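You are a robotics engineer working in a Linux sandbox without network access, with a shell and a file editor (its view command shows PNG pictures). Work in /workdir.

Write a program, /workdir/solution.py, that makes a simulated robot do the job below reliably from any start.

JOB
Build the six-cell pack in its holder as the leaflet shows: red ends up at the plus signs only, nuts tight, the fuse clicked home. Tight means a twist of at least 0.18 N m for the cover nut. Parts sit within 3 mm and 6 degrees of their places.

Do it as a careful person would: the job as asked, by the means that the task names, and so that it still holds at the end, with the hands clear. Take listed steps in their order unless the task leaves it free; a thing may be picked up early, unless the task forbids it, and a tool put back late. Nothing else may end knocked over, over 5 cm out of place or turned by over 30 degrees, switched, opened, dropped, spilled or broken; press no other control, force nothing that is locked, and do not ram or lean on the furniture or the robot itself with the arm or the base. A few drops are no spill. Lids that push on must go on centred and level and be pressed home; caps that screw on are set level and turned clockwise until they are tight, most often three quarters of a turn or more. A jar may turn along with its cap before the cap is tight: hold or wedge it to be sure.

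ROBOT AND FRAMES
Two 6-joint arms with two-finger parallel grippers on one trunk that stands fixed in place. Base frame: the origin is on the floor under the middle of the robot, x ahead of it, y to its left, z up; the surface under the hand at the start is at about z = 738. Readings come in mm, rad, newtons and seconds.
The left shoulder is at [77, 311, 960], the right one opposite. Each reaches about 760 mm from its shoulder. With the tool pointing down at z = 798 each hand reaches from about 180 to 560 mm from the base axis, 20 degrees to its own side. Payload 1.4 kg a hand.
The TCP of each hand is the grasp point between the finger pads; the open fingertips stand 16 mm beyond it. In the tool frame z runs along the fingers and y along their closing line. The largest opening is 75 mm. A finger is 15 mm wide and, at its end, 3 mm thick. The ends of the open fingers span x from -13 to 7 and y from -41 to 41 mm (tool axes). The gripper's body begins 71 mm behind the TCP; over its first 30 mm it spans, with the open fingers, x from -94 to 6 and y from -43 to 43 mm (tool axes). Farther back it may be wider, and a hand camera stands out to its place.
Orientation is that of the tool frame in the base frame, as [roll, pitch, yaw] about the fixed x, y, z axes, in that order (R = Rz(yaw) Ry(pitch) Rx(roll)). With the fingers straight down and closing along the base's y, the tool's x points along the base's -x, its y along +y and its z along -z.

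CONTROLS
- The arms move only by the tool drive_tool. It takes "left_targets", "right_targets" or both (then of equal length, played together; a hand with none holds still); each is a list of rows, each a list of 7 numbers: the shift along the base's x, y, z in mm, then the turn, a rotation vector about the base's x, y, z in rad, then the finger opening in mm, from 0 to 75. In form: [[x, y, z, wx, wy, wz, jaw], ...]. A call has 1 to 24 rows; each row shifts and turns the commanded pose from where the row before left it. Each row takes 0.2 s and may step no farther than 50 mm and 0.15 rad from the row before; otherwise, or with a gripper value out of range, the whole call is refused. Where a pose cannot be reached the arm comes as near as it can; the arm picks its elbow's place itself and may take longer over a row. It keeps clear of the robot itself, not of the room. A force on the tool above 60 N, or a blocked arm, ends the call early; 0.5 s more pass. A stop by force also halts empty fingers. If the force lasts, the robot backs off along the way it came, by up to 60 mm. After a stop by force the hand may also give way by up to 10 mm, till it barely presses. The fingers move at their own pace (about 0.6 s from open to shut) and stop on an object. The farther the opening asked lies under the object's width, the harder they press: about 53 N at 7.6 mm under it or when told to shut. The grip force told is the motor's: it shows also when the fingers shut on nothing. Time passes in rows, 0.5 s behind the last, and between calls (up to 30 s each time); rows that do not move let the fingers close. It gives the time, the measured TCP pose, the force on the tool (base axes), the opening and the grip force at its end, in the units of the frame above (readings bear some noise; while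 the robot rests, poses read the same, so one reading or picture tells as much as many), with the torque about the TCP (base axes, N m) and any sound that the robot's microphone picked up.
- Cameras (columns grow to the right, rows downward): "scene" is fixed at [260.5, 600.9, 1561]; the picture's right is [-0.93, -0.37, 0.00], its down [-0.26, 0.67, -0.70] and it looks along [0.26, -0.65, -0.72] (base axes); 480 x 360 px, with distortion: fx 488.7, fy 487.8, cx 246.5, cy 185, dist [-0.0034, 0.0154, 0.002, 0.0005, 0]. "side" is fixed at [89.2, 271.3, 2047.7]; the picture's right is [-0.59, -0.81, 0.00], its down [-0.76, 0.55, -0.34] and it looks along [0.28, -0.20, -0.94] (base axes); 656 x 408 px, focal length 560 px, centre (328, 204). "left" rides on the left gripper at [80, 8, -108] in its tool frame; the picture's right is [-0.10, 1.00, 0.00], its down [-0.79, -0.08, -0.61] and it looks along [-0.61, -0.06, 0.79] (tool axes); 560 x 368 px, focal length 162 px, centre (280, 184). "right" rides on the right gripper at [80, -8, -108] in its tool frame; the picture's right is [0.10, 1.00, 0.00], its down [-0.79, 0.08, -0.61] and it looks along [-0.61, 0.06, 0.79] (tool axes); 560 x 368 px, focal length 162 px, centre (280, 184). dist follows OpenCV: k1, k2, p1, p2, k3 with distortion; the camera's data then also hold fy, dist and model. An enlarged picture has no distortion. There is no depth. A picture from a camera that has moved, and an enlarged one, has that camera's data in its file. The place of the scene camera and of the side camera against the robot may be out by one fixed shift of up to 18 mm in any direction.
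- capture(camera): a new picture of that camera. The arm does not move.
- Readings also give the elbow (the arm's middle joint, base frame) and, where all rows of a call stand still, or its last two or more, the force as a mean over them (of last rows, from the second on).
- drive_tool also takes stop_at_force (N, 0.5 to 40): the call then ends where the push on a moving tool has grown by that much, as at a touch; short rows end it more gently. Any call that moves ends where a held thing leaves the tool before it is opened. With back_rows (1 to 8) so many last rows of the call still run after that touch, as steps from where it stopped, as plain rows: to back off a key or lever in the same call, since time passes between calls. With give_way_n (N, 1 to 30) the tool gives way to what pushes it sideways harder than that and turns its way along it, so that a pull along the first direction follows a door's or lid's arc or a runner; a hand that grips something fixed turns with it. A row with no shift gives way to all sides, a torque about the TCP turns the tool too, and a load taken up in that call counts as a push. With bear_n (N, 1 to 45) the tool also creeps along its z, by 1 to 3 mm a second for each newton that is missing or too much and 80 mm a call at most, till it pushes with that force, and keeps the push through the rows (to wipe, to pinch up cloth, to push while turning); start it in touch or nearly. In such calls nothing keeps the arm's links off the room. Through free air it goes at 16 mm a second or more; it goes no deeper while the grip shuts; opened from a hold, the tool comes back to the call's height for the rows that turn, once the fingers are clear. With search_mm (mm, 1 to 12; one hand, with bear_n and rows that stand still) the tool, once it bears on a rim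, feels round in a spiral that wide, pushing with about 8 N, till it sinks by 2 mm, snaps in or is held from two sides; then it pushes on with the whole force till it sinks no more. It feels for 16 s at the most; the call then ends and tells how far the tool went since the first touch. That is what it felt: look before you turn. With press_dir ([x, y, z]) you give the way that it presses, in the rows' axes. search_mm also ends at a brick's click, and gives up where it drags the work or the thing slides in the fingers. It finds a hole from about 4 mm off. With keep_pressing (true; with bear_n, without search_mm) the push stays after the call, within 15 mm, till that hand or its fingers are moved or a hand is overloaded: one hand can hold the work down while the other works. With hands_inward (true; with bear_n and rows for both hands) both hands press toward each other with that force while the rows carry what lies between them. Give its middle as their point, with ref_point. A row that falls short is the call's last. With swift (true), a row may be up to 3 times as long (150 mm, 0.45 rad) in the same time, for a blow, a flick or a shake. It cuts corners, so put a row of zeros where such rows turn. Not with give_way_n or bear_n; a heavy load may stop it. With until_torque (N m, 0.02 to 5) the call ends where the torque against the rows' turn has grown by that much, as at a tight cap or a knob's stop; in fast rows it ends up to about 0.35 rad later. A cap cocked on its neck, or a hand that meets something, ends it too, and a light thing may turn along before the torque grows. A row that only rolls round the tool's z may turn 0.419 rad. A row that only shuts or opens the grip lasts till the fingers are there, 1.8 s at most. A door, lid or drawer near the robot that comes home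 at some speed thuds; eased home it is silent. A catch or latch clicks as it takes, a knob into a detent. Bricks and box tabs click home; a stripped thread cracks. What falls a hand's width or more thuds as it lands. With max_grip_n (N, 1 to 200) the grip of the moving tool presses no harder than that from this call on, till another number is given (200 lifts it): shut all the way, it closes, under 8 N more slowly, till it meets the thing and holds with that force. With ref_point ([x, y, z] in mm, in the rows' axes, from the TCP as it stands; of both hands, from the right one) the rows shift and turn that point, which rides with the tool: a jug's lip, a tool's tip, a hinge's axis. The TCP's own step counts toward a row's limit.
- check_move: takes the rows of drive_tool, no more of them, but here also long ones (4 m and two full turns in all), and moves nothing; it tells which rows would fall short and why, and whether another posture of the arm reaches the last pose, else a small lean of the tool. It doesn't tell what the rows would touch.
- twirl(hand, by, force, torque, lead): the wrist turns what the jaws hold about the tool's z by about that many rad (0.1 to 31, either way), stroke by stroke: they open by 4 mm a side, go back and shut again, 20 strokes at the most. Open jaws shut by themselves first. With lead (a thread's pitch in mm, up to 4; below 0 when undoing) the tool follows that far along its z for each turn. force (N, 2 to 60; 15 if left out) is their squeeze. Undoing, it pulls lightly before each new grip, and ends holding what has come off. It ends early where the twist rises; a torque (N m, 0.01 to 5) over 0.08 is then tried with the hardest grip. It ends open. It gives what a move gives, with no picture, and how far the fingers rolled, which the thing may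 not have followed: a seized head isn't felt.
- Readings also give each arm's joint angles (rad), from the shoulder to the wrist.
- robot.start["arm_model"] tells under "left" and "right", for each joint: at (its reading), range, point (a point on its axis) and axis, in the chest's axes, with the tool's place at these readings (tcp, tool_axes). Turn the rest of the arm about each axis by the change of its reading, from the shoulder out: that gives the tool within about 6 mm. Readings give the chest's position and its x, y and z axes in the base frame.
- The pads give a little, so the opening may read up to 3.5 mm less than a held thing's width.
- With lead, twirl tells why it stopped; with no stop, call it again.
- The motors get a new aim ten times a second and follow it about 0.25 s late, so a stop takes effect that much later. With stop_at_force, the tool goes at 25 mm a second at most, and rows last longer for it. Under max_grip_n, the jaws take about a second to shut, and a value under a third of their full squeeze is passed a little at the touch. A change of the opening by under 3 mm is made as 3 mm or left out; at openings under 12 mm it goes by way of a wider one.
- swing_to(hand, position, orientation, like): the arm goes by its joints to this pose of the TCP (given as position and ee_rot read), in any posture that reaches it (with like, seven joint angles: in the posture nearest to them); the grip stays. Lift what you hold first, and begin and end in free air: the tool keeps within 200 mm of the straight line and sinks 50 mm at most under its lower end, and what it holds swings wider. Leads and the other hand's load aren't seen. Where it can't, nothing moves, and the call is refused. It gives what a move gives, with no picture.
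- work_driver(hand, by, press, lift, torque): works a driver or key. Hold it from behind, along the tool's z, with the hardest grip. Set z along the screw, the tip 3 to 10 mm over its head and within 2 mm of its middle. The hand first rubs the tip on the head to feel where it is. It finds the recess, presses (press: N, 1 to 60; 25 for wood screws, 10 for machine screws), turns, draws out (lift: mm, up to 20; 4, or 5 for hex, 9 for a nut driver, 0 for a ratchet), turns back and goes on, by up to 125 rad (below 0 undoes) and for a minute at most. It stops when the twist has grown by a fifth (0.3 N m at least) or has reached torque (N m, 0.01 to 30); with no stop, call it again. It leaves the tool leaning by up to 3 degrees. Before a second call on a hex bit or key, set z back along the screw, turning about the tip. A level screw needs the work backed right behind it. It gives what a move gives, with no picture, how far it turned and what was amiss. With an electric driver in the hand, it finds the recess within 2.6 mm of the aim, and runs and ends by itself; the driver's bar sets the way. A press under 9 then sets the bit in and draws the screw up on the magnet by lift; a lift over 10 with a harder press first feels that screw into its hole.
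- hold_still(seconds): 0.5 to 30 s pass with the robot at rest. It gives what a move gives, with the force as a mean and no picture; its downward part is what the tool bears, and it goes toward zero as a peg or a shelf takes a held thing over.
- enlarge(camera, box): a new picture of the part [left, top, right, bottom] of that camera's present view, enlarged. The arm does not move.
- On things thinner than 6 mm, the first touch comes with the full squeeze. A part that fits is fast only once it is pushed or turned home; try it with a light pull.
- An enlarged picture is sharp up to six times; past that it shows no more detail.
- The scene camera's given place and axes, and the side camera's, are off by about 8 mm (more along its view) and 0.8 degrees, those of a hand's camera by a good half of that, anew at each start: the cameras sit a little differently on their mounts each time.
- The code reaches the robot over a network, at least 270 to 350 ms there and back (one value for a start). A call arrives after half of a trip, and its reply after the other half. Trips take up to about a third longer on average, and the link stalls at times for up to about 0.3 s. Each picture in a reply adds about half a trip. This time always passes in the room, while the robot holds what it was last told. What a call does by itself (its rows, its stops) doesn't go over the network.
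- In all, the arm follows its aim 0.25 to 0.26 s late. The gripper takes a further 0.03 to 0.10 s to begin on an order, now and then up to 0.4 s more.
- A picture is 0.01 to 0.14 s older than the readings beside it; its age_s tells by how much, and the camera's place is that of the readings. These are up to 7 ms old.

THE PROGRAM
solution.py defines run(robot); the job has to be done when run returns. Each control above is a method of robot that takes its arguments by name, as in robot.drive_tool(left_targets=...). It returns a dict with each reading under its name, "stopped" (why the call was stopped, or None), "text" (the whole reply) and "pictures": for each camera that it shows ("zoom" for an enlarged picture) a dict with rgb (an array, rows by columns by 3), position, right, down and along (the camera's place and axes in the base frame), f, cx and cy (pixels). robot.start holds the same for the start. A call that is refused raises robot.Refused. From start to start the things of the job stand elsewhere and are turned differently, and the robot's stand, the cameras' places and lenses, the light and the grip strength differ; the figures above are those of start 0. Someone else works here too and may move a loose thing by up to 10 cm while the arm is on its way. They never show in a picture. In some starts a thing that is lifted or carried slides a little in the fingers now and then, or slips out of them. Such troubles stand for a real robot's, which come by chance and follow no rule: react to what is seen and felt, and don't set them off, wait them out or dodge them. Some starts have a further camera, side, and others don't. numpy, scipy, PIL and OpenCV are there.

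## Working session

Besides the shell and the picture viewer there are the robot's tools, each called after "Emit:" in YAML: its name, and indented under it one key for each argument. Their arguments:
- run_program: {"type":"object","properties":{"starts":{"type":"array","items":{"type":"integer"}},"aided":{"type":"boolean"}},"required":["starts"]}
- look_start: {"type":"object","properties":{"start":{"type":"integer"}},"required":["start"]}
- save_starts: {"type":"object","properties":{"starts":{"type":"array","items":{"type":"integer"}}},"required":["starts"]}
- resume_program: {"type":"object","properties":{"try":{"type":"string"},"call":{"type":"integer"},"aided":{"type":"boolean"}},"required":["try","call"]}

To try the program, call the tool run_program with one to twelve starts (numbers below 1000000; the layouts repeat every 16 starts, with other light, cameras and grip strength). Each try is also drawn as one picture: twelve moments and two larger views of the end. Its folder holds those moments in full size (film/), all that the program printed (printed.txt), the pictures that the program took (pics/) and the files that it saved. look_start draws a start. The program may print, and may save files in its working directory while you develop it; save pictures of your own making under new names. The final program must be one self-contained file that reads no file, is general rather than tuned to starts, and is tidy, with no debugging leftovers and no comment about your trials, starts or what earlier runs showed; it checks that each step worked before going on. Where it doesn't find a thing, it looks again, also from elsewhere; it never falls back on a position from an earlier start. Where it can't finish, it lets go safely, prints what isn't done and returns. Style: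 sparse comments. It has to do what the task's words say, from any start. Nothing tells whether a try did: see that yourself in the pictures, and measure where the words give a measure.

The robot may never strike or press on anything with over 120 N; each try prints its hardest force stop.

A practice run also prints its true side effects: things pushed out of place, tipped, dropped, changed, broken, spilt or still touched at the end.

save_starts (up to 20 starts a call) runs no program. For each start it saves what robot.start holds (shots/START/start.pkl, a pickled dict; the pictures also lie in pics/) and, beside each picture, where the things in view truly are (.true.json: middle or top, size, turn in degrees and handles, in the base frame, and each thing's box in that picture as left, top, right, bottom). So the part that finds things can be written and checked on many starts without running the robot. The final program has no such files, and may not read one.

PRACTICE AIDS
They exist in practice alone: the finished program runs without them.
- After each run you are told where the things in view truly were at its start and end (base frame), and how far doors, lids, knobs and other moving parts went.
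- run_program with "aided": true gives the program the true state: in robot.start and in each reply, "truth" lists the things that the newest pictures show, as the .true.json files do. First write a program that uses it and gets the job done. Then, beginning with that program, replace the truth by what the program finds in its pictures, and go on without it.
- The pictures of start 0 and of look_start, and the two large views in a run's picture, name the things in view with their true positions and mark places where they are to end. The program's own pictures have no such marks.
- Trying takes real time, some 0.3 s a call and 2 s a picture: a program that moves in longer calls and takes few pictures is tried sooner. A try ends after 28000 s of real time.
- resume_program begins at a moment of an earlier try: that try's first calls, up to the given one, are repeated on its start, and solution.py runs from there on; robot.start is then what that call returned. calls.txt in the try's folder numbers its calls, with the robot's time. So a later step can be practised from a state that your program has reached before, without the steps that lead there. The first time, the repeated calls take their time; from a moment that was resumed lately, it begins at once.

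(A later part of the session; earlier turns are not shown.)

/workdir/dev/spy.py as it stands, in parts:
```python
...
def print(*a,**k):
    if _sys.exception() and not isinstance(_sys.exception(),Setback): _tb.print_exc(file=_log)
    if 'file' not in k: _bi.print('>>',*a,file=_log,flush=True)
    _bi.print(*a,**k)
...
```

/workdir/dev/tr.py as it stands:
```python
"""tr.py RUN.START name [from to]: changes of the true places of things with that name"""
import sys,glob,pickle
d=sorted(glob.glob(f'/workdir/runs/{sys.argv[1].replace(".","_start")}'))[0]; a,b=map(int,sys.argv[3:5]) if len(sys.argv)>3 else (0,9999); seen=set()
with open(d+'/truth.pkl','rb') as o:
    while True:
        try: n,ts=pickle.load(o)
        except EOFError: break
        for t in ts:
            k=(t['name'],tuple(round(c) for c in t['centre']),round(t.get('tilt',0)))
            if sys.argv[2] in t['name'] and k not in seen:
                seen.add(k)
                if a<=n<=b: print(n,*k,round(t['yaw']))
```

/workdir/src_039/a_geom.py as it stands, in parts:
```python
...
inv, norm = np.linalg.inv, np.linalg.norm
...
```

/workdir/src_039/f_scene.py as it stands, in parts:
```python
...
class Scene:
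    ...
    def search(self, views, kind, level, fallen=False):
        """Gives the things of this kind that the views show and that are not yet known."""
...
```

```bash
cd /workdir && python dev/tr.py 051.62 "pack cover" | cut -c1-200 | head -50; cat dev/see.py; cat dev/many.py; cat dev/spy.py
```

```text
1 pack cover (670, 145, 776) 0 -68
52 pack cover (670, 138, 776) 0 -65
56 pack cover (668, 136, 777) 0 -63
57 pack cover (662, 136, 809) 1 -63
59 pack cover (565, 29, 908) 1 -80
60 pack cover (564, 29, 908) 1 -80
64 pack cover (563, 33, 910) 0 -83
67 pack cover (565, 38, 910) 1 -84
68 pack cover (565, 38, 908) 2 -84
70 pack cover (570, 38, 893) 1 -84
73 pack cover (569, 39, 874) 0 -85
76 pack cover (570, 39, 852) 1 -85
79 pack cover (567, 39, 835) 1 -85
82 pack cover (567, 36, 832) 0 -85
83 pack cover (566, 36, 830) 1 -85
84 pack cover (566, 36, 832) 0 -85
85 pack cover (568, 36, 834) 0 -86
91 pack cover (568, 37, 826) 0 -85
94 pack cover (568, 37, 822) 0 -85
97 pack cover (568, 37, 817) 0 -85
101 pack cover (568, 37, 816) 0 -86
102 pack cover (567, 38, 816) 0 -85
106 pack cover (546, -34, 828) 5 -12
108 pack cover (555, -31, 823) 19 -11
109 pack cover (555, -29, 823) 19 -9
110 pack cover (555, -29, 823) 20 -9
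111 pack cover (554, -30, 823) 20 -9
113 pack cover (554, -30, 823) 21 -9
118 pack cover (563, -46, 804) 32 52
162 pack cover (563, -47, 804) 32 52
192 pack cover (563, -48, 804) 32 52
211 pack cover (563, -46, 804) 31 51
213 pack cover (564, -46, 804) 31 50
351 pack cover (563, -47, 804) 31 50
360 pack cover (562, -46, 804) 31 50
714 pack cover (561, -46, 804) 31 47
"""see.py RUN cols scale n1 n2 ... : tiles the pictures of a run with their fits"""
from lib import *
def run_dir(r): return sorted(glob.glob(f'/workdir/runs/{r.replace(".","_start")}*'))[0]
def get(r,n):
    d=load(f'{run_dir(r)}/v/{n:04d}.pkl'); d['rgb']=cv2.imread(f'{run_dir(r)}/v/{n:04d}.png')[:,:,::-1].copy()
    v=View(d,d['T']); v.arm=type('A',(),dict(width=d['width'],grey=d.get('grey',tone(np.median(d['rgb'],axis=(0,1)))))); v.tool=d['tool']; v.d=d; v.fits=[]
    f=f'{run_dir(r)}/v/{n:04d}.fits'
    if os.path.exists(f):
        with open(f,'rb') as o:
            while True:
                try: v.fits.append(pickle.load(o))
                except EOFError: break
    def shp(s): return globals()[s] if s in globals() else fingers(d['width']) if s=='shape4' else HOLDER+CASE
    for x in v.fits: x['shape']=shp(x['shape']); x['others']=[(shp(s),T,g) for s,T,g in x['others']]
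    return v
if __name__=='__main__':
    os.path.exists('/workdir/out/a.png') and os.remove('/workdir/out/a.png')
    r,cols,k=sys.argv[1],int(sys.argv[2]),float(sys.argv[3]); ims=[]
    for n in sys.argv[4:]:
        plain=n.endswith('p'); v=get(r,int(n.rstrip('p'))); im=cv2.resize(v.rgb[:,:,::-1],None,fx=k,fy=k,interpolation=cv2.INTER_CUBIC)
        for x in ([] if plain else v.fits): im=overlay(v,[(x['shape'],x['T'])],k,x['others'],im)
        im=np.ascontiguousarray(im[::-1,::-1]); cv2.putText(im,n,(4,16),0,0.55,(0,255,255),1); ims.append(im)
    while len(ims)%cols: ims.append(0*ims[0])
    cv2.imwrite('/workdir/out/a.png',np.vstack([np.hstack(ims[i:i+cols]) for i in range(0,len(ims),cols)]))
"""many.py cols scale RUN.START:n ... : pictures of several runs with fits"""
from see import *
cols,k=int(sys.argv[1]),float(sys.argv[2]); ims=[]
for a in sys.argv[3:]:
    r,n=a.split(':'); v=get(r,int(n.rstrip('p'))); im=cv2.resize(v.rgb[:,:,::-1],None,fx=k,fy=k,interpolation=cv2.INTER_CUBIC)
    for x in ([] if n.endswith('p') else v.fits[-1:]): im=overlay(v,[(x['shape'],x['T'])],k,x['others'],im)
    im=np.ascontiguousarray(im[::-1,::-1]); cv2.putText(im,a,(4,16),0,0.55,(0,255,255),1); ims.append(im)
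while len(ims)%cols: ims.append(0*ims[0])
cv2.imwrite('/workdir/out/a.png',np.vstack([np.hstack(ims[i:i+cols]) for i in range(0,len(ims),cols)]))
import pickle as _pk, time as _tm, sys as _sys, os as _os, traceback as _tb, builtins as _bi
np.set_printoptions(precision=2, suppress=True, linewidth=220)
_log=None; _n=[0,0]
def say(*a):
    print(*[round(float(x),2) if isinstance(x,(float,np.floating)) else x for x in a],file=_log,flush=True)
def print(*a,**k):
    if _sys.exception() and not isinstance(_sys.exception(),Setback): _tb.print_exc(file=_log)
    if 'file' not in k: _bi.print('>>',*a,file=_log,flush=True)
    _bi.print(*a,**k)
def _who(depth=2,n=2):
    f=_sys._getframe(depth); out=[]
    while f and len(out)<n:
        if f.f_code.co_name not in('play','move','shift','zoom','look','<lambda>','_play','_locate','_zoom','_grip','<listcomp>','<genexpr>'): out.append(f.f_code.co_name)
        f=f.f_back
    return '<'.join(out)
def show(T): return f"{np.round(T[:3,3],1)} {np.round(np.degrees(Rotation.from_matrix(T[:3,:3]).as_euler('xyz')),1)}"
def showtool(T): return f"{np.round(T[:3,3],1)} y{np.degrees(heading(np.cross(T[:3,1],EZ))):.0f} t{np.degrees(np.arctan2(-T[2,0],-T[2,2])):.0f}"
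class _Abort(BaseException): pass
class _Robot:
    def __init__(s,r): s._r=r; s.start=r.start; s.Refused=r.Refused
    def __getattr__(s,name):
        f=getattr(s._r,name)
        def call(**k):
            _n[1]+=1; r=f(**k)
            if _n[1]>globals().get('MOST',1400): raise _Abort('dev abort')
            if name not in('enlarge','capture') and _notes(r): say('   NOTE',_n[1],*_notes(r))
            if r.get('truth'):
                with open('truth.pkl','ab') as o: _pk.dump((_n[1],r['truth']),o)
            if name=='drive_tool':
                with open('rows.pkl','ab') as o: _pk.dump((_n[1],k,{a:b for a,b in r.items() if a not in('pictures','truth')}),o)
            return r
        return call
def _notes(r): return [l for l in r['text'].split('\n') if l and not l.startswith(('time:','left_','right_','chest','stops so far','left joints allow','right joints allow'))]
def _state(self): return f"F{np.round(self.read('contact_force')).astype(int)} M{np.round(self.read('torque'),2)} w{self.width}/{self.read('grip_force'):.0f}"
_play0=Arm.play
def _play(self,path,loads=None,**o):
    try: _play0(self,path,loads,**o)
    finally:
        if abs(self.load).max()>0: o=dict(o,load=round(float(self.load[2]),1))
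        say(f"#{_n[1]} {self.hand[0]} {_who()} n{len(path)} {showtool(path[-1])} miss{np.round(self.T[:3,3]-path[-1][:3,3],1)}",_state(self),o or '')
Arm.play=_play
_grip0=Arm.grip
def _grip(self,jaw,*a,**k):
    n=_n[1]; _grip0(self,jaw,*a,**k)
    if n<_n[1]: say(f"#{_n[1]} {self.hand[0]} {_who()} grip {jaw:.0f}",_state(self))
Arm.grip=_grip
def _wrap(cls,name,after=None,before=None):
    f=getattr(cls,name)
    def _locate(*a,**k):
        if before: before(*a,**k)
        t=_tm.process_time(); r=f(*a,**k); t=_tm.process_time()-t
        if after: after(r,t,*a)
        return r
    setattr(cls,name,_locate)
def _plan(p): return p and f"{p.arm.hand} ease {p.ease:.2f} w{p.width}{' RELAY'*bool(p.then)} sw{np.degrees(p.swivel):.0f} x{apply(p.grasp,PINCH)[0]:.0f} from {showtool(p.start@p.grasp)} to {showtool(p.goal@p.grasp)}"
_wrap(Gauge,'read',lambda r,t,g,*a: say('   GAUGE',show(inv(pose(g.seat[:3,3]*(1,1,0)))@g.pose@inv(pose(R=g.seat[:3,:3]))),'hold',show(g.arm.hold)))
_wrap(Job,'rise',lambda r,t,j,arm,thing,*a: say('   RISE',thing.kind.name,r))
_wrap(Bench,'pick',before=lambda j,thing,plan: say('PICK',thing.kind.name,_plan(plan)))
_wrap(Bench,'stopover',lambda r,t,*a: say('STOPOVER',_plan(r),f'{t:.1f}s'))
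_wrap(Bench,'survey',lambda r,t,j,*a: say('SURVEY',f'{t:.1f}s table {j.table:.1f}',*[f'\n      {x.kind.name} {show(x.T)}' for x in j.built[:2]+j.loose]))
_KINDS={k.name:k for k in list(globals().values()) if isinstance(k,Kind)}
def _keep(j,n,*a):
    say(f'STEP {n-2} call {_n[1]} t={j.arms[0].reply["time"]:.0f}/{j.arms[1].reply["time"]:.0f} cpu {_tm.process_time():.0f}')
    _pk.dump(dict(call=_n[1],table=j.table,built=[(t.kind.name,t.T) for t in j.built],loose=[(t.kind.name,t.T) for t in j.loose],
        arms=[{k:v for k,v in a.__dict__.items() if k not in('robot','reply','held')} for a in j.arms]),open(f'state{n-2}.pkl','wb'))
_wrap(Job,'step',before=_keep)
def restore(robot,path):
    d=_pk.load(open(path,'rb')); robot.start=dict(robot.start,pictures={a['hand']:a['lens'] for a in d['arms']})
    j=Job(robot); j.table=d['table']; j.built,j.loose=([Thing(_KINDS[k],T) for k,T in d[key]] for key in('built','loose'))
    for a,x in zip(j.arms,d['arms']): a.__dict__.update(x)
    _n[1]=d['call']; return j
_zoom0=Arm.view
def _zoom(self,frame):
    v=_zoom0(self,frame); v.n=_n[1]
    if _sys._getframe(2).f_code.co_name=='panorama': return v
    _os.makedirs('v',exist_ok=True)
    cv2.imwrite(f'v/{v.n:04d}.png',v.rgb[:,:,::-1])
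    _pk.dump(dict(f=v.f[0],cx=v.centre[0]+.5,cy=v.centre[1]+.5,T=v.T,tool=v.tool,q=v.q,hand=self.hand,width=self.width,grey=self.grey,who=_who()),open(f'v/{v.n:04d}.pkl','wb'))
    return v
Arm.view=_zoom
def _name(shape):
    return next((k for k,x in globals().items() if x is shape),f'shape{len(shape)}')
_locate0=locate
def _locate(view,shape,guesses,cov,slack,others=(),keep=3):
    t=_tm.process_time(); f=_locate0(view,shape,guesses,cov,slack,others,keep); t=_tm.process_time()-t
    n=getattr(view,'n',0)
    if _who(n=1) in('trials','proof'): return f
    say(f"  @{n} {_who(n=2)} {_name(shape)} s{f.score:.2f} n{f.count} {show(f.T)} moved{np.round(f.T[:3,3]-guesses[0][:3,3],1)} {t:.1f}s")
    if n:
        with open(f'v/{n:04d}.fits','ab') as o: _pk.dump(dict(shape=_name(shape),T=f.T,guesses=guesses,cov=cov,slack=slack,others=[(_name(s),T,g) for s,T,g in others],score=f.score),o)
    return f
locate=_locate
_run0=run
def run(robot):
    global _log
    _log=open('log.txt','w'); _pk.dump({a:b for a,b in robot.start.items() if a!='pictures'},open('start.pkl','wb')); t=_tm.time()
    try: _run0(_Robot(robot))
    except (Exception,_Abort):
        _tb.print_exc(file=_log); _bi.print(_tb.format_exc()[-600:])
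    say('calls',_n[1],'real',_tm.time()-t,'cpu',_tm.process_time())
```

```bash
cd /workdir && cat > dev/bigmiss.py <<'E'
"""bigmiss.py LIMIT RUN... : moves that ended far from their goal"""
import glob,re,sys,numpy as np,collections
L=float(sys.argv[1]); C=collections.Counter(); N=collections.Counter()
for d in sorted(sum((glob.glob(f'/workdir/runs/{r}_*') for r in sys.argv[2:]),[])):
    for l in open(d+'/log.txt'):
        if l[0]=='#' and 'miss[' in l:
            m=np.array(re.search(r'miss\[(.*?)\]',l)[1].split(),float); w=l.split()[2]; N[w]+=1
            if np.linalg.norm(m)>L and not w.startswith('bear') and 'until_torque' not in l: C[w]+=1; print(d.split('/')[-1],l[:150].strip())
print({k:(v,N[k]) for k,v in C.items()})
E
python dev/bigmiss.py 15 034 036 037 038 047 | tail -50; grep -n "TIP_CORNERS\|^PINCH\|^HAND" src/*.py | head; sed -n 1,217p src/e_plan.py
```

```text
037_start51 #308 r feed<insert n6 [529.5  65.4 843.5] y90 t49 miss[ 3.   3.5 25.1] F[ 1 -1  5] M[-0.37  0.16 -0.06] w57.7/58
037_start53 #840 r let_go<insert n4 [496.6  41.5 907.1] y0 t79 miss[ -3.8  -1.1 -19.6] F[ 0  0 -4] M[ 0.04 -0.08  0.06] w38.2/0
037_start53 #844 r cross<park n32 [ 250. -400.  950.] y-10 t-0 miss[ -1.7  -1.1 -16.4] F[0 0 0] M[ 0.01  0.01 -0.02] w38.2/0
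037_start57 #310 l pick<fetch n5 [647.7 -75.  842.8] y-39 t60 miss[ -4.6   2.5 -17.7] F[-3  2 -2] M[-0.03 -0.04 -0.05] w10.2/58
037_start57 #801 r let_go<insert n4 [ 525.8 -148.1  899.8] y-8 t78 miss[ -5.1   0.9 -20.5] F[ 3  1 -4] M[ 0.01 -0.1   0.06] w37.8/0
037_start57 #806 r cross<travel n18 [ 534.4 -150.7  918. ] y-6 t15 miss[ -3.2   3.3 -16.3] F[8 3 0] M[-0.05  0.03  0.02] w51.0/0
037_start57 #810 r press<finish n6 [ 546.2 -150.9  893.9] y-6 t15 miss[ -3.5   4.3 -17.1] F[-4 -1 -1] M[-0.01 -0.03 -0.03] w39.9/0
037_start57 #811 r trim<press n2 [ 546.2 -150.9  893.9] y-6 t15 miss[ -1.1   1.7 -17.7] F[-9 -2 -1] M[ 0.06 -0.06 -0.06] w39.9/0
037_start57 #812 r trim<press n1 [ 546.2 -150.9  893.9] y-6 t15 miss[ -0.8   3.3 -16.4] F[-1  0 -1] M[0.   0.   0.05] w39.9/0
037_start57 #813 r trim<press n1 [ 546.2 -150.9  893.9] y-6 t15 miss[ -1.    4.1 -16.4] F[1 0 0] M[ 0.04 -0.03  0.02] w39.9/0
037_start57 #814 r press<finish n7 [ 546.2 -150.9  873.4] y-6 t15 miss[ -2.3   4.4 -16.7] F[ 3  0 -1] M[0.   0.02 0.  ] w39.9/0
037_start57 #815 r trim<press n1 [ 546.2 -150.9  873.4] y-6 t15 miss[ -2.4   4.2 -16.8] F[-1  0 -1] M[0.02 0.03 0.03] w39.9/0
037_start57 #816 r trim<press n1 [ 546.2 -150.9  873.4] y-6 t15 miss[ -2.4   4.2 -16.7] F[1 1 0] M[0.04 0.04 0.02] w39.9/0
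037_start57 #817 r trim<press n1 [ 546.2 -150.9  873.4] y-6 t15 miss[ -1.7   3.6 -15.9] F[-1 -1  0] M[ 0.04 -0.03  0.  ] w39.9/0
037_start57 #827 r cross<park n21 [ 250. -400.  950.] y-10 t-0 miss[ -2.6   1.2 -17.4] F[0 0 0] M[-0.04  0.03 -0.02] w49.8/0
037_start58 #193 l feed<insert n4 [527.8  98.7 836.2] y-46 t48 miss[ 9.3 -0.7 18.8] F[-1  0  3] M[0.08 0.09 0.01] w20.1/53
037_start58 #209 l feed<insert n4 [530.5 100.1 835.6] y-46 t43 miss[ 0.5 -0.5 17. ] F[-3  3  5] M[ 0.11  0.14 -0.05] w20.1/53
037_start72 #414 r feed<insert n6 [581.4 -18.7 880.1] y2 t59 miss[ 4.3  5.5 24.1] F[-2  1  7] M[-0.3   0.48 -0.23] w31.7/57
038_start54 #370 r feed<insert n6 [492.1  95.7 860.7] y95 t50 miss[ 2.8  3.2 19.1] F[-1  0  2] M[-0.13 -0.01 -0.05] w57.9/55
038_start54 #696 l set_down<fetch n6 [304.3 240.4 772.2] y-1 t15 miss[-3.1  0.6 38.7] F[1 0 1] M[-0.03  0.04  0.02] w0.0/39
038_start54 #838 l withdraw<recover n5 [477.3 102.6 865.4] y8 t73 miss[ -3.8  -4.  -19. ] F[1 0 2] M[ 0.08  0.05 -0.05] w38.1/0
038_start54 #840 l cross<travel n29 [306.  179.  812.4] y2 t-15 miss[ -5.4  -3.9 -22.8] F[-4  2  2] M[0.   0.03 0.01] w38.1/0
038_start54 #848 l let_go<set_down n4 [306.  179.  805.4] y2 t-15 miss[  0.1   2.6 -14.9] F[ 1 -1 -2] M[-0.06 -0.03  0.05] w50.0/0
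038_start54 #849 l cross<park n17 [250. 400. 950.] y10 t-0 miss[ -7.6   2.9 -13.1] F[ 0 -1  0] M[ 0.02  0.02 -0.01] w50.0/0
038_start54 #872 l cross<park n21 [250. 400. 950.] y10 t-0 miss[ -9.1   2.7 -12.9] F[1 1 0] M[-0.02  0.    0.02] w75.0/0
038_start62 #330 l feed<insert n6 [559.6  63.2 869.3] y-83 t54 miss[ 2.9 -4.2 31.9] F[1 1 6] M[0.46 0.34 0.02] w9.9/55
038_start65 #360 r pick<fetch n5 [646.4  20.8 856. ] y15 t55 miss[ -4.6  -4.  -19.1] F[11  6 -3] M[-0.01  0.05 -0.06] w31.8/50
038_start65 #370 r feed<insert n6 [547.4  60.5 889. ] y6 t55 miss[ 1.7  2.2 18.3] F[0 2 3] M[-0.27  0.34 -0.1 ] w31.8/50
038_start65 #579 r pick<fetch n3 [537.3 -68.1 788.1] y30 t45 miss[ 9.4  2.8 12.6] F[-4 -1  4] M[-0.05  0.09 -0.04] w37.9/0
038_start66 #303 r feed<insert n5 [492.1  22.6 867.6] y-6 t59 miss[ 6.2  2.3 25.6] F[-1 -1  5] M[-0.28  0.13  0.  ] w31.7/50
038_start70 #341 r feed<insert n6 [491.8  96.2 866.1] y95 t50 miss[ 3.1  5.3 17.1] F[0 0 2] M[-0.1   0.03  0.  ] w57.7/55
038_start70 #351 r feed<insert n6 [489.   97.6 857.2] y96 t50 miss[ 6.4  4.6 25.7] F[2 0 6] M[-0.37  0.19 -0.04] w57.7/55
038_start70 #361 r feed<insert n6 [491.2  93.2 855.6] y95 t50 miss[ 6.1  7.4 27.1] F[2 1 4] M[-0.26  0.17 -0.03] w57.7/55
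038_start70 #371 r feed<insert n3 [485.1  95.8 871.7] y95 t50 miss[ 9.3  4.2 11.6] F[3 1 1] M[-0.04  0.07 -0.01] w57.7/54
038_start70 #374 r feed<insert n5 [482.4  95.  851.9] y95 t49 miss[11.6  7.3 30.5] F[ 0 -1  6] M[-0.15  0.14  0.01] w57.7/55
038_start74 #137 l feed<insert n4 [509.3  57.6 838.2] y-91 t41 miss[ 1.1 -2.9 15. ] F[7 0 3] M[ 0.07  0.07 -0.04] w19.9/53
038_start77 #317 l pick<fetch n5 [626.7  66.6 842.3] y-64 t45 miss[ -5.    2.7 -14.5] F[11 -3 -3] M[ 0.02  0.08 -0.01] w9.9/59
038_start77 #327 l feed<insert n6 [511.7  84.6 876. ] y-85 t45 miss[ 2.3 -1.8 18.3] F[3 1 6] M[ 0.46  0.28 -0.05] w9.9/60
038_start79 #771 r let_go<insert n4 [516.1 -23.8 904.6] y2 t71 miss[-10.5  -8.5 -31.3] F[ 1  1 -2] M[ 0.06 -0.03 -0.01] w38.0/0
038_start79 #776 r cross<park n27 [ 250. -400.  950.] y-10 t-0 miss[ -5.   -5.6 -31.6] F[2 0 1] M[-0.01 -0.01  0.01] w38.0/0
038_start82 #381 r feed<insert n5 [504.3  13.2 846. ] y84 t40 miss[ 0.3  7.5 23.3] F[-2 -1  2] M[-0.12  0.07 -0.02] w58.0/50
038_start82 #406 r feed<insert n1 [496.9  19.2 822. ] y84 t44 miss[ 6.9 -1.4 13.6] F[ 0 -1  1] M[0.07 0.01 0.02] w57.6/50
038_start82 #409 r feed<insert n1 [495.3  18.9 820.4] y84 t44 miss[ 8.1 -0.2 15.1] F[0 0 3] M[ 0.02 -0.03 -0.06] w57.6/50
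047_start107 #302 r pick<fetch n5 [ 614.7 -135.4  848.7] y-6 t30 miss[ -4.4  -1.6 -15.4] F[-8 -3 -2] M[0.03 0.01 0.  ] w32.0/55
047_start110 #338 l feed<insert n6 [559.8  61.1 869.7] y-83 t55 miss[ 3.  -5.3 28.4] F[ 7 -2  5] M[0.34 0.35 0.05] w10.2/55
047_start56 #345 r feed<insert n5 [580.9 -15.9 877.7] y2 t59 miss[ 3.   1.7 25.1] F[-1  2  5] M[-0.26  0.32 -0.13] w31.8/57
047_start56 #376 r feed<insert n1 [575.4 -12.9 853.5] y3 t59 miss[ 7.  -0.2 13.3] F[2 1 3] M[-0.18  0.06  0.05] w31.8/57
047_start56 #394 r feed<insert n1 [575.  -13.  839.2] y3 t59 miss[ 5.8 -0.3 14.4] F[2 1 1] M[-0.01 -0.02 -0.1 ] w31.8/57 {'load': -0.4}
047_start56 #397 r insert<step n1 [575.  -13.  839.2] y3 t59 miss[ 6.7 -1.4 15.2] F[4 2 0] M[-0.08  0.03 -0.01] w31.8/56
{'pick<fetch': (9, 2071), 'feed<insert': (35, 3864), 'cross<travel': (3, 2036), 'press<finish': (3, 114), 'cross<park': (6, 717), 'let_go<insert': (3, 570), 'trim<press': (6, 136), 'set_down<fetch': (1, 141), 'withdraw<recover': (1, 13), 'let_go<set_down': (1, 77), 'insert<step': (1, 606)}
src/e_plan.py:61:PINCH = np.array([-1.5, 0, 8.5])
src/e_plan.py:62:TIP_CORNERS = np.array([(x, y, 16) for x in (-5.5, 5.5) for y in (-1, 1)])
src/e_plan.py:63:HAND = np.vstack([WRIST.points, finger_hull(60).points])
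src/e_plan.py:168:            G = shifted(G, up * max(0.0, floor - (apply(G, TIP_CORNERS * (1, width / 2 + 6, 1)) @ up).min()))
src/g_bench.py:244:        depth = thing.corners[:, 2].max() - apply(thing.T @ G, TIP_CORNERS)[:, 2].min()
src/h_job.py:231:            P = shifted(P, EZ * (axis[2] - apply(P, TIP_CORNERS)[:, 2].min()))


# ------------------------------------------------------ clearance and grasps

class Hull:
    """Convex pieces that stand for a body when clearances are reckoned."""

    def __init__(self, solids, step=4.0):
        most = max(len(s.offsets) for s in solids)
        self.normals = np.array([np.resize(s.normals, (most, 3)) for s in solids])
        self.offsets = np.array([np.resize(s.offsets, most) for s in solids])
        self.middles, self.radii = np.array([s.middle for s in solids]), np.array([s.radius for s in solids])
        points = []
        for s in solids:
            faces = abs(s.corners @ s.normals.T - s.offsets) < 1e-3
            for i, j in itertools.combinations(range(len(s.corners)), 2):
                if (faces[i] & faces[j]).sum() > 1:
                    a, b = s.corners[i], s.corners[j]
                    points.append(np.linspace(a, b, int(norm(a - b) / step) + 2))
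        self.points = np.unique(np.vstack(points).round(1), axis=0)
        self.middle = self.points.mean(0)
        self.radius = norm(self.points - self.middle, axis=1).max()

    def distance(self, points, within):
        points = points[norm(points - self.middle, axis=1) < self.radius + within]
        if not len(points):
            return within
        near = (norm(points.mean(0) - self.middles, axis=1) < self.radii + within + norm(np.ptp(points, axis=0)))
        planes = points @ self.normals[near].reshape(-1, 3).T - self.offsets[near].ravel()
        return planes.reshape(len(points), near.sum(), self.offsets.shape[1]).max(2).min(initial=within)

    def gap(self, T, other, at=np.eye(4), within=25.0):
        M = inv(at) @ T
        if norm(apply(M, self.middle) - other.middle) > self.radius + other.radius + within:
            return within
        return min(other.distance(apply(M, self.points), within), self.distance(apply(inv(M), other.points), within))


def slab(low, high):
    return Solid(list(itertools.product(*zip(low, high))), "table")


def prism(x, y, r, z0, z1):
    a = (np.arange(8) + 0.5) * np.pi / 4
    return Solid([(x + 1.04 * r * np.cos(t), y + 1.04 * r * np.sin(t), z) for t in a for z in (z0, z1)], "table")


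@functools.cache
def finger_hull(opening):
    return Hull(fingers(opening), 3)


def wrist_hull():
    stalk = Solid([(x, y, z + h) for x, z in ((-20, -160), (80, -108)) for y in (-12, 12) for h in (-10, 10)], "table")
    return Hull([slab((-96, -64, -101), (8, 64, -58)), prism(-44, 0, 40, -170, -101), prism(-44, 0, 62, -270, -150),
                 slab((63, -24, -125), (97, 24, -91)), stalk], 8)


WRIST = wrist_hull()
TILTS = rad(np.arange(-35, 71, 5))
PINCH = np.array([-1.5, 0, 8.5])
TIP_CORNERS = np.array([(x, y, 16) for x in (-5.5, 5.5) for y in (-1, 1)])
HAND = np.vstack([WRIST.points, finger_hull(60).points])


def resting(height, roll=0, pitch=0):
    return pose(EZ * height, rot(EY * rad(pitch)) @ rot(EX * rad(roll)))


class Kind:
    """A sort of thing.

    cues: the colour it is noticed by, and those to try if it has fallen. faces: how it may rest, the likeliest first.
    turns: the yaws that leave it looking the same. grips: (closing axis, middle, width) in its own frame. weight: in N.
    """

    def __init__(self, name, shape, solids, cues=("warm",), faces=(np.eye(4),), turns=1, grips=(), weight=0.0):
        self.name, self.shape, self.hull, self.cues, self.faces = name, shape, Hull(solids), cues, faces
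        self.turns = [flat((0, 0, 0), k * 2 * np.pi / turns) for k in range(turns)]
        self.round, self.small, self.grips, self.weight = turns > 2, self.hull.radius < 25, grips, weight


PLUS, MINUS = (Kind(name, shape, [prism(0, 0, CELL_R, 0, CELL_H)], ("cool", "cool"), [resting(0), resting(CELL_R, 90)],
                    24, [(EX, (0, 0, CELL_H - 5.5), 2 * CELL_R)], 0.65)
               for name, shape in (("red-up cell", PLUS_CELL), ("red-down cell", MINUS_CELL)))
COVER_NUT = Kind("nut", NUT, [prism(0, 0, 9, 0, NUT_H)], ("red", "red"), [resting(0), resting(8.6, 90)], 24,
                 [(EX, (0, 0, 8), 18)])
CONTACT_BOARD = Kind("contact board", BOARD, [slab((-51, -24.5, 0), (51, 24.5, 8))], ("cool", "cool", "light"),
                     [resting(0), *(resting(49, 0, 72 * s) for s in BOTH), resting(8.2, 180)], 1,
                     [(EY, (x, 0, 5), BOARD_W) for x in (0, -34, 34)], 0.2)
PACK_COVER = Kind("cover", COVER,
                  [slab((-55, -29, 0), (55, 29, COVER_H)), slab((-16.4, -5, 0), (16.4, 5, COVER_H + SOCKET_H))],
                  ("dark", "blue"), [resting(0), resting(29, 90), resting(55, 0, 90), resting(61.5, 153)], 2,
                  [(EY, (0, 0, COVER_H - 12), 58), *((EY, (32 * s, 0, 27), 58) for s in BOTH),
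                   (EX, (0, 0, COVER_H + 10), 32.7), (EY, (0, 0, COVER_H + 10), 10.5)], 0.3)
PLUG_FUSE = Kind("fuse", FUSE, [slab((-14.5, -4.5, 0), (14.5, 4.5, 20.2)), slab((-11.7, -0.5, -11.5), (11.7, 0.5, 0))],
                 ("red", "red"), [resting(4.5, 90), resting(18.5), resting(14, 120), resting(11.2, 90, 30),
                                  resting(14.5, 0, 90), resting(20.2, 180)], 2,
                 [(EX, (0, 0, 15), 29), (EX, (0, 0, 6), 29), *((EZ, (7 * s, 0, 4.35), 31.7) for s in BOTH)])
PACK_HOLDER = Kind("holder", HOLDER,
                   [slab((-80, -55, -PLATE), (80, 55, 1)), slab((-60.5, -35.6, 0), (60.5, 35.6, 9.2))])
CELL_CASE = Kind("case", CASE,
                 [slab((-55, -30, 0), (64, 30, DECK)), *(prism(POST * s, 0, 2.4, DECK, POST_TOP) for s in BOTH)])
PACK = Kind("holder with its case", HOLDER + CASE, [slab((-80, -55, -PLATE), (80, 55, 1))], faces=[resting(PLATE)])
CELL_RACK = Kind("cell block", CELL_BLOCK, [slab((-112, -26, 0), (112, 26, 26))], turns=2)
FUSE_RACK = Kind("fuse block", FUSE_BLOCK,
                 [slab((-28, -23, 0), (28, 23, 7)), slab((-18.4, -7.2, 7), (18.4, 7.2, 18.5))],
                 faces=[resting(0), resting(18.5, 180)], turns=2)


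class Thing:
    """fallen: it may lie on other things, or lean on them."""

    def __init__(self, kind, T, fallen=False):
        self.kind, self.T, self.fallen = kind, T, fallen

    @property
    def corners(self):
        return apply(self.T, corners_of(self.kind.shape))

    @property
    def middle(self):
        return apply(self.T, self.kind.hull.middle)

    @property
    def upright(self):
        return self.T[2, 2] > 0.8

    @property
    def alike(self):
        """The poses that it may just as well be said to have."""
        return [self.T @ S for S in self.kind.turns] if self.kind.round and self.upright else [self.T]


def clearance(T, opening, things, table):
    """The room (mm) round the fingers, and round the rest of the hand, at this pose."""
    tips, (x, _, z) = finger_hull(round(opening)), apply(T, WRIST.points).T
    stand = np.maximum(x - 154, np.minimum(x - 106, z - 916))
    return (min((tips.gap(T, t.kind.hull, t.T) for t in things), default=25.0),
            min([z.min() - table, stand.min(), *(WRIST.gap(T, t.kind.hull, t.T) for t in things)]))


def comfort(hand, T, opening, things, table):
    """How well a pose suits an arm: 1 is easy, under 0 won't do."""
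    free = leeway(hand, T)
    if free < 0.06 or (free := min(free, leeway(hand, shifted(T, 50 * EZ)) + 0.03)) < 0.06:
        return -1.0
    q = joints(hand, T)
    tips, rest = clearance(T, opening, things, table)
    marks = np.array([(free - 0.06) / 0.3, (q[2] - 0.6) / 0.6, (tips - 0.5) / 7, (rest - 4) / 16,
                      (0.15 - T[2, 2]) / 0.65])
    if marks.min() < 0:
        return -1.0
    strain = abs(q[4] - np.pi / 2) + abs(T[2, 0] + 0.4)
    return 0.3 + min(1.0, marks.min()) + 0.05 * np.minimum(marks, 1).sum() - 0.08 * strain


def grasps(thing):
    """(width, tool pose in the thing's frame) for each way to pinch it with the fingertips clear of the table."""
    kind, up = thing.kind, thing.T[2, :3]
    level = max((face[:3, :3] * (s, s, 1) for face in kind.faces for s in BOTH), key=lambda R: R[2] @ up)
    floor = (kind.hull.points @ up).min() + 1
    for (axis, middle, width), sign, tilt in itertools.product(kind.grips, BOTH[len(thing.alike) > 1:], TILTS):
        if abs(level[2] @ axis) < 0.5:
            across = sign * axis
            down = unit(across * (level[2] @ across) - level[2])
            G = pose(middle, np.c_[np.cross(across, down), across, down] @ rot(-EY * tilt)) @ pose(-PINCH)
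            G = shifted(G, up * max(0.0, floor - (apply(G, TIP_CORNERS * (1, width / 2 + 6, 1)) @ up).min()))
            if min(finger_hull(round(width + 4)).gap(G, kind.hull) + 0.5, WRIST.gap(G, kind.hull) - 3) > 0:
                yield width, G


def swivelled(T, angle):
    """A tool pose turned about the vertical through its pinch."""
    return turned(T, EZ * angle, apply(T, PINCH)) if angle else T


def breadth(width, swivel):
    return width / np.cos(swivel) + 22 * np.tan(abs(swivel))


def beads(hand, T):
    """An arm as a string of balls, the fingertips first: middles and radii."""
    frames = links(hand, joints(hand, T))
    elbow, wrist = frames[2][:3, 3], frames[3][:3, 3]
    middles = np.vstack([apply(T, [(-5, 0, -15), (80, 0, -108), (-35, 0, -80), (-44, 0, -170)]),
                         np.linspace(wrist, elbow, 5)])
    return middles, np.array([45, 30, 75, 60, 55, 70, 70, 70, 60])


def apart(a, b):
    return (norm(a[0][:, None] - b[0], axis=2) - a[1][:, None] - b[1]).min()


def vantage(watcher, worker, T, target, whole):
    """A pose from which one hand's camera sees what the other hand does at T, and the whole work; or None."""
    middles, radii = busy = beads(worker.hand, T)
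    own_ray, best = unit(target - apply(T, worker.eye[:3, 3])), (-np.inf, None)
    for far, rise, bearing in itertools.product((230, 280, 340), rad((25, 38)), rad(np.arange(-120, 121, 10))):
        ray = rot(EZ * bearing) @ rot(EY * rise) @ EX
        along = np.clip((target - middles[1:]) @ ray, 0, far)
        open_view = (norm(target - np.outer(along, ray) - middles[1:], axis=1) - radii[1:]).min()
        across = abs(np.sin(bearing - heading(own_ray)))
        worth = 2 * min(across, 1.5 - across) - far / 300 + min(open_view, 30) / 30
        for aside, tilt in itertools.product(rad((0, -20, 20, -35, 35)), rad((35, 45, 25, 55, 15))):
            if worth < best[0]:
                break
            P = tool((0, 0, 0), bearing + aside, tilt)
            P = shifted(P, target - far * ray - apply(P, watcher.eye[:3, 3]))
            view = View(watcher.lens, P @ watcher.eye)
            cut = 1 - view.inside(view.project(whole)).mean()
            _, down, ahead = ray @ view.T[:3, :3]
            if (worth - cut > best[0] and -0.7 * ahead < down < -0.2 * ahead and P[2, 3] > target[2] + 45
                    and leeway(watcher.hand, P) > 0.15 and joints(watcher.hand, P)[2] > 0.7
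                    and apart(beads(watcher.hand, P), busy) > 45):
                best = worth - cut, P
    return best[1]
```

```bash
cd /workdir && python dev/lg.py 038.70 332 412 -v | grep -v "^ @" | cut -c1-170; python dev/lg.py 038.62 320 375 -v | grep -v "^ @" | cut -c1-170
```

```text
== 038_start70
#333 r cross<travel n29 [494.4 96.2 915] y95 t49 miss[0.8 -2.5 -8.7] F[4 2 1] M[0 0.04 -0.02] w57.7/55 
#334 l cross<watchers n14 [397.2 199.1 947.3] y-10 t45 miss[1.5 1.3 0.5] F[-2 1 0] M[0.02 0.03 0.01] w74.8/0 
 GAUGE [5 -0.5 107.1] [-0.9 -2 1] hold [31 0.5 36.6] [179.4 48.3 -0.4]
#338 r feed<insert n6 [494.6 97.1 886.2] y94 t50 miss[1.3 1.8 -0.6] F[-8 -5 -1] M[0.02 -0.08 0] w57.7/54 
 GAUGE [-0.1 3.5 85.6] [0.8 -0.6 -0.3] hold [32.8 0.5 36.6] [179.2 49.6 -0.7]
#341 r feed<insert n6 [491.8 96.2 866.1] y95 t50 miss[3.1 5.3 17.1] F[0 0 2] M[-0.1 0.03 0] w57.7/55 
 GAUGE [-4.7 3 84] [0.9 1.4 0.1] hold [33.3 0.5 36.6] [179.3 50.1 -0.6]
#344 r insert<step n7 [491.8 96.2 891.2] y95 t50 miss[1.2 4.1 5.8] F[10 5 0] M[-0.05 0.05 -0.01] w57.7/55 
 GAUGE [-2.2 0.5 96.2] [0.1 0.7 -0.3] hold [34.7 0.6 35.1] [179.8 50.4 -0]
#348 r feed<insert n6 [492.8 98.7 877.1] y95 t50 miss[3.5 1.8 9.2] F[0 0 0] M[-0.04 0 -0.02] w57.7/55 
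 GAUGE [-0.9 4.4 84.9] [0.7 0.4 -0.6] hold [34.9 0.5 34.9] [179.9 50.5 0.1]
#351 r feed<insert n6 [489 97.6 857.2] y96 t50 miss[6.4 4.6 25.7] F[2 0 6] M[-0.37 0.19 -0.04] w57.7/55 
 GAUGE [-3.9 4.5 83.8] [1.4 1.3 0.2] hold [34.7 0.6 35] [179.8 50.5 0]
#354 r insert<step n9 [489 97.6 890.9] y96 t50 miss[2.6 2.6 4.6] F[-7 -4 -1] M[0.04 -0.02 -0.01] w57.7/55 
 GAUGE [-1.8 -1.4 95.8] [-0.1 -0.2 0.8] hold [34.8 0.6 35] [179.7 50.6 -0]
#358 r feed<insert n6 [493.7 97.7 875.5] y95 t50 miss[3.6 3.4 7.6] F[4 2 2] M[-0.18 0.1 0.02] w57.7/54 
 GAUGE [-3.9 4 83.1] [0.5 0.5 0.3] hold [34.9 0.5 35] [179.8 50.6 0]
#361 r feed<insert n6 [491.2 93.2 855.6] y95 t50 miss[6.1 7.4 27.1] F[2 1 4] M[-0.26 0.17 -0.03] w57.7/55 
 GAUGE [-3.9 4.9 84] [1.1 1.8 0.1] hold [34.9 0.6 34.9] [179.7 50.7 -0]
#364 r insert<step n9 [491.2 93.2 890.8] y95 t50 miss[2.3 2.9 0.6] F[0 -1 -2] M[0.09 0.02 -0.01] w57.7/55 
 GAUGE [2.1 -0.5 91.1] [-0.6 -0.1 -0] hold [34.8 0.6 35] [179.8 50.7 0]
#368 r feed<insert n6 [492.6 98.8 871.4] y95 t51 miss[6.3 3.6 12] F[-2 -1 1] M[-0.08 0.09 0.02] w57.7/55 
 GAUGE [-3.5 7.8 83.6] [1.2 0.9 -0.2] hold [34.9 0.5 34.9] [179.8 50.7 0]
#371 r feed<insert n3 [485.1 95.8 871.7] y95 t50 miss[9.3 4.2 11.6] F[3 1 1] M[-0.04 0.07 -0.01] w57.7/54 
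 GAUGE [-1.6 2.6 83] [0.7 0.6 -0] hold [35 0.6 34.9] [179.8 50.7 -0]
#374 r feed<insert n5 [482.4 95 851.9] y95 t49 miss[11.6 7.3 30.5] F[0 -1 6] M[-0.15 0.14 0.01] w57.7/55 
 GAUGE [-4.5 2.9 83.2] [1.1 1.3 0.1] hold [34.9 0.6 34.9] [179.7 50.8 -0]
#377 r insert<step n10 [482.4 95 890.4] y95 t49 miss[5.9 1.7 2.7] F[-2 0 0] M[0.02 -0.03 0.03] w57.7/55 
 GAUGE [0.1 -7.7 89.8] [-0.9 2.6 2.4] hold [34.7 0.1 38.6] [180 46.3 -0.3]
#381 r feed<insert n5 [494.1 98.8 893.4] y93 t47 miss[6 3.6 7.2] F[-7 -3 -1] M[0.05 -0.06 0.03] w57.7/55 
 GAUGE [-0.8 8.2 97.7] [1.2 0.2 -1.4] hold [35.7 0.3 38.5] [179.6 47 -0.5]
#384 r feed<insert n3 [486.4 96.5 893.5] y94 t47 miss[4.8 1.8 3.3] F[-10 -6 -2] M[-0.03 -0.07 -0.09] w57.7/55 
 GAUGE [1.7 -2.1 96] [-0.1 -0.7 -0.5] hold [36.3 0.4 38.6] [179.6 47.5 -0.5]
#387 r feed<insert n6 [487.7 97 873.5] y95 t47 miss[4.1 3 0.1] F[4 1 -1] M[-0.02 0.02 -0.03] w57.7/55 
 GAUGE [0.4 -2.1 69.9] [-0.2 -0.4 0] hold [36.4 0.3 37.8] [179.1 47.2 -1]
#390 r feed<insert n5 [489 96.5 856.7] y95 t48 miss[3.3 3.3 1.9] F[-10 -5 -2] M[-0.01 -0.06 0] w57.7/55 
 GAUGE [0.1 -1.7 55.5] [0.1 0 -0.2] hold [37.8 0.3 36.4] [179.7 47.7 -0.4]
#393 r feed<insert n2 [490.1 96 848.8] y95 t48 miss[3.4 4.9 6.9] F[-4 -2 -1] M[-0.03 0 -0.06] w57.7/55 
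 GAUGE [-0.8 0.1 52.4] [0.4 0.2 -0.2] hold [37.9 0.3 36.4] [179.8 47.8 -0.3]
#396 r feed<insert n2 [489.8 94.6 842.7] y95 t47 miss[3.5 5.1 5.8] F[-7 -4 -1] M[0.09 -0.06 0.06] w57.7/55 
 GAUGE [0.8 -0.1 45.5] [0 0.2 0.1] hold [37.9 0.3 36.4] [179.7 47.8 -0.4]
#399 r feed<insert n1 [489.1 94.8 840.8] y95 t47 miss[4 5.9 5.5] F[-5 -2 0] M[-0.04 -0.01 0] w57.7/55 
 GAUGE [0.3 0.2 43.3] [0.1 0.3 0.1] hold [37.9 0.3 36.4] [179.7 47.8 -0.4]
#402 r feed<insert n1 [488.3 94.5 840.2] y95 t47 miss[4.7 5.9 6.9] F[2 1 0] M[0.01 0.04 0] w57.7/55 
 GAUGE [1.4 0.5 43.9] [-0 -0.2 0.1] hold [37.8 0.3 36.4] [179.7 47.8 -0.4]
#405 r feed<insert n1 [487 95 839.7] y95 t47 miss[5.4 5.3 0.2] F[8 4 0] M[-0.02 0.06 0.04] w57.7/54 {'load': -0.4}
 GAUGE [0.4 -0.6 35.9] [0.2 0.1 -0.2] hold [37.7 0.3 36.4] [179.8 47.6 -0.3]
#408 r feed<insert n2 [487.1 94.8 834.4] y95 t47 miss[5.2 5.8 6.4] F[9 4 -1] M[-0.02 0.09 0] w57.7/55 {'load': -0.4}
 GAUGE [0.6 -0.8 36.9] [-0.1 -0.1 0] hold [37.8 0.3 36.4] [179.7 47.7 -0.4]
#411 r feed<insert n1 [487.1 94.6 833.9] y95 t47 miss[5 5.6 1.7] F[-5 -2 0] M[0 -0.03 -0.04] w57.7/55 {'load': -0.8}
== 038_start62
 GAUGE [-3.3 -5.7 106.3] [-1.2 0.5 0] hold [53.2 -0.3 45.4] [-179.1 55 0.9]
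#321 l feed<insert n2 [560.4 59.2 929.4] y-83 t55 miss[-0.3 -0.2 1.6] F[-9 3 -3] M[-0.02 -0.07 0.06] w9.9/55 
 GAUGE [0.1 0.1 109.2] [0.2 -0.3 -0.2] hold [53.2 -0.5 45.4] [-178.8 54.9 1.2]
#324 l feed<insert n5 [560.5 59 909.4] y-83 t54 miss[0.1 -0.5 7] F[-3 1 1] M[-0.02 0.05 -0.02] w9.9/55 
 GAUGE [1.5 -0.9 94.8] [0.1 -0.1 0.4] hold [53.3 -0.5 45.4] [-178.9 55 1.1]
#327 l feed<insert n6 [561.4 60.5 889.4] y-83 t54 miss[2.2 -1.8 12.8] F[5 0 1] M[0.07 0.06 0.01] w9.9/55 
 GAUGE [2.8 1.9 80.7] [0.4 0.1 0] hold [53.6 -0.4 45] [-179.2 55.4 0.5]
#330 l feed<insert n6 [559.6 63.2 869.3] y-83 t54 miss[2.9 -4.2 31.9] F[1 1 6] M[0.46 0.34 0.02] w9.9/55 
 GAUGE [5.1 0.2 83.7] [0.8 -2.2 -0.4] hold [53.6 0.4 44.8] [179.3 55.4 -1.2]
#333 l insert<step n10 [559.6 63.2 909.2] y-83 t54 miss[-1 -1.6 2.4] F[-3 1 -2] M[-0.07 -0.02 -0.03] w9.9/55 
 GAUGE [-1.5 -5.3 90] [-1.2 -0 -0.1] hold [53.6 -0.3 45] [-179.4 55.5 0.3]
#337 l feed<insert n6 [562.5 60.5 891.7] y-83 t55 miss[0.9 -0.4 1] F[-2 1 0] M[0.01 0.06 0.01] w9.9/55 
 GAUGE [0.8 1.6 71.6] [0.1 0.2 0.1] hold [53.4 -0.6 45.1] [-178.9 55.4 0.9]
#340 l feed<insert n5 [561 61.4 874] y-83 t55 miss[1.3 -0.4 4] F[-3 0 0] M[0.01 0.03 0] w9.9/55 
 GAUGE [0.9 1 57.1] [0.2 0 -0.1] hold [53.3 -0.4 45.2] [-179.2 55.3 0.5]
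#343 l feed<insert n3 [560.1 62.3 865.2] y-83 t55 miss[1.1 -0.9 4.9] F[1 0 1] M[0.04 0.06 0.05] w9.9/56 
 GAUGE [0.8 0.9 49.4] [0.3 -0 -0.1] hold [53.3 -0.3 45.2] [-179.3 55.4 0.5]
#346 l feed<insert n2 [559.5 63 860.9] y-83 t55 miss[1 -0.5 2.8] F[3 -1 0] M[0.04 0.03 0.05] w9.9/55 
 GAUGE [-0.2 0.1 42.9] [0.1 -0 -0.1] hold [53 -0.5 45.1] [-179 55 0.8]
#349 l feed<insert n1 [559.5 62.8 860.4] y-83 t55 miss[0.7 -0.1 2.6] F[-7 1 0] M[0 -0.06 0.01] w9.9/54 
 GAUGE [-0.2 0.4 42.7] [0 0 -0] hold [53.1 -0.3 45.1] [-179.2 55.1 0.7]
#352 l feed<insert n1 [559.2 62.6 859.9] y-83 t55 miss[1.1 -0.1 1.8] F[-2 -1 0] M[0.05 -0.06 0.02] w9.9/55 {'load': -0.4}
 GAUGE [-0.5 -0.4 41] [-0.2 0.2 0] hold [53.3 -0.1 45.2] [-179.6 55.3 0.2]
#355 l feed<insert n1 [559.4 62.3 859.4] y-83 t55 miss[1.7 -0.2 2.5] F[0 0 0] M[0.04 -0.02 0] w9.9/55 {'load': -0.4}
 GAUGE [-0.3 0.3 41.3] [-0.1 0.1 0.1] hold [53.4 -0.2 45.3] [-179.5 55.4 0.4]
#358 l feed<insert n1 [559 62.1 858.8] y-83 t56 miss[0.6 -0.1 -0.3] F[1 -1 0] M[0.08 0.05 0.02] w9.9/56 {'load': -0.8}
 GAUGE [-0.6 -0.8 38] [-0.2 0.2 0.2] hold [53.4 -0.2 45.2] [-179.5 55.4 0.4]
#361 l feed<insert n2 [559.6 61.8 851.4] y-83 t56 miss[-0.1 0.2 0.8] F[-1 0 1] M[-0.03 0.01 -0.01] w9.9/55 {'load': -0.4}
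 GAUGE [-0.6 -0.2 31.4] [-0.2 0.1 0.2] hold [53.3 0 45.2] [-179.8 55.3 0.1]
#364 l insert<step n1 [559.6 61.8 851.4] y-83 t56 miss[0.7 -0.8 2.3] F[-10 2 0] M[-0.02 -0.06 0.01] w9.9/55 
#365 l let_go<insert grip 20 F[2 1 -1] M[0.03 -0.01 0.01] w19.8/0
#366 l let_go<insert n4 [559.6 61.8 896.4] y-83 t56 miss[0.5 0.1 -3.1] F[1 0 -1] M[-0.03 -0.05 0] w19.8/0 
 RISE cover -0.94
STEP 8 call 368 t=588/537 cpu 61
PICK nut left ease 1.87 w18 sw0 x0 from [456.2 -8.6 761.5] y-15 t35 to [557 8.9 860.6] y-24 t35
#369 r cross<park n22 [250 -400 950] y-10 t-0 miss[1.3 -1.3 1.2] F[2 0 0] M[-0.03 0 0.02] w75.0/0 
#370 l cross<travel n22 [456.2 -8.6 814.4] y-15 t35 miss[3.1 -0.5 5.6] F[-4 4 1] M[0.01 0.01 0.03] w37.8/0 
#372 l pick<fetch n3 [454.1 -7.3 787.7] y-15 t35 miss[3.4 -1.4 5] F[-1 0 1] M[0.04 0.05 0.01] w37.8/0 
#373 l trim<pick n1 [454.1 -7.3 787.7] y-15 t35 miss[-0.2 0.8 -1] F[4 -3 -1] M[0.06 -0.01 0.06] w37.8/0 
#375 l pick<fetch n4 [454.6 -8.9 763.7] y-15 t35 miss[-1.1 1.3 -0.9] F[0 0 1] M[0.03 0.06 -0.03] w37.8/0 
```

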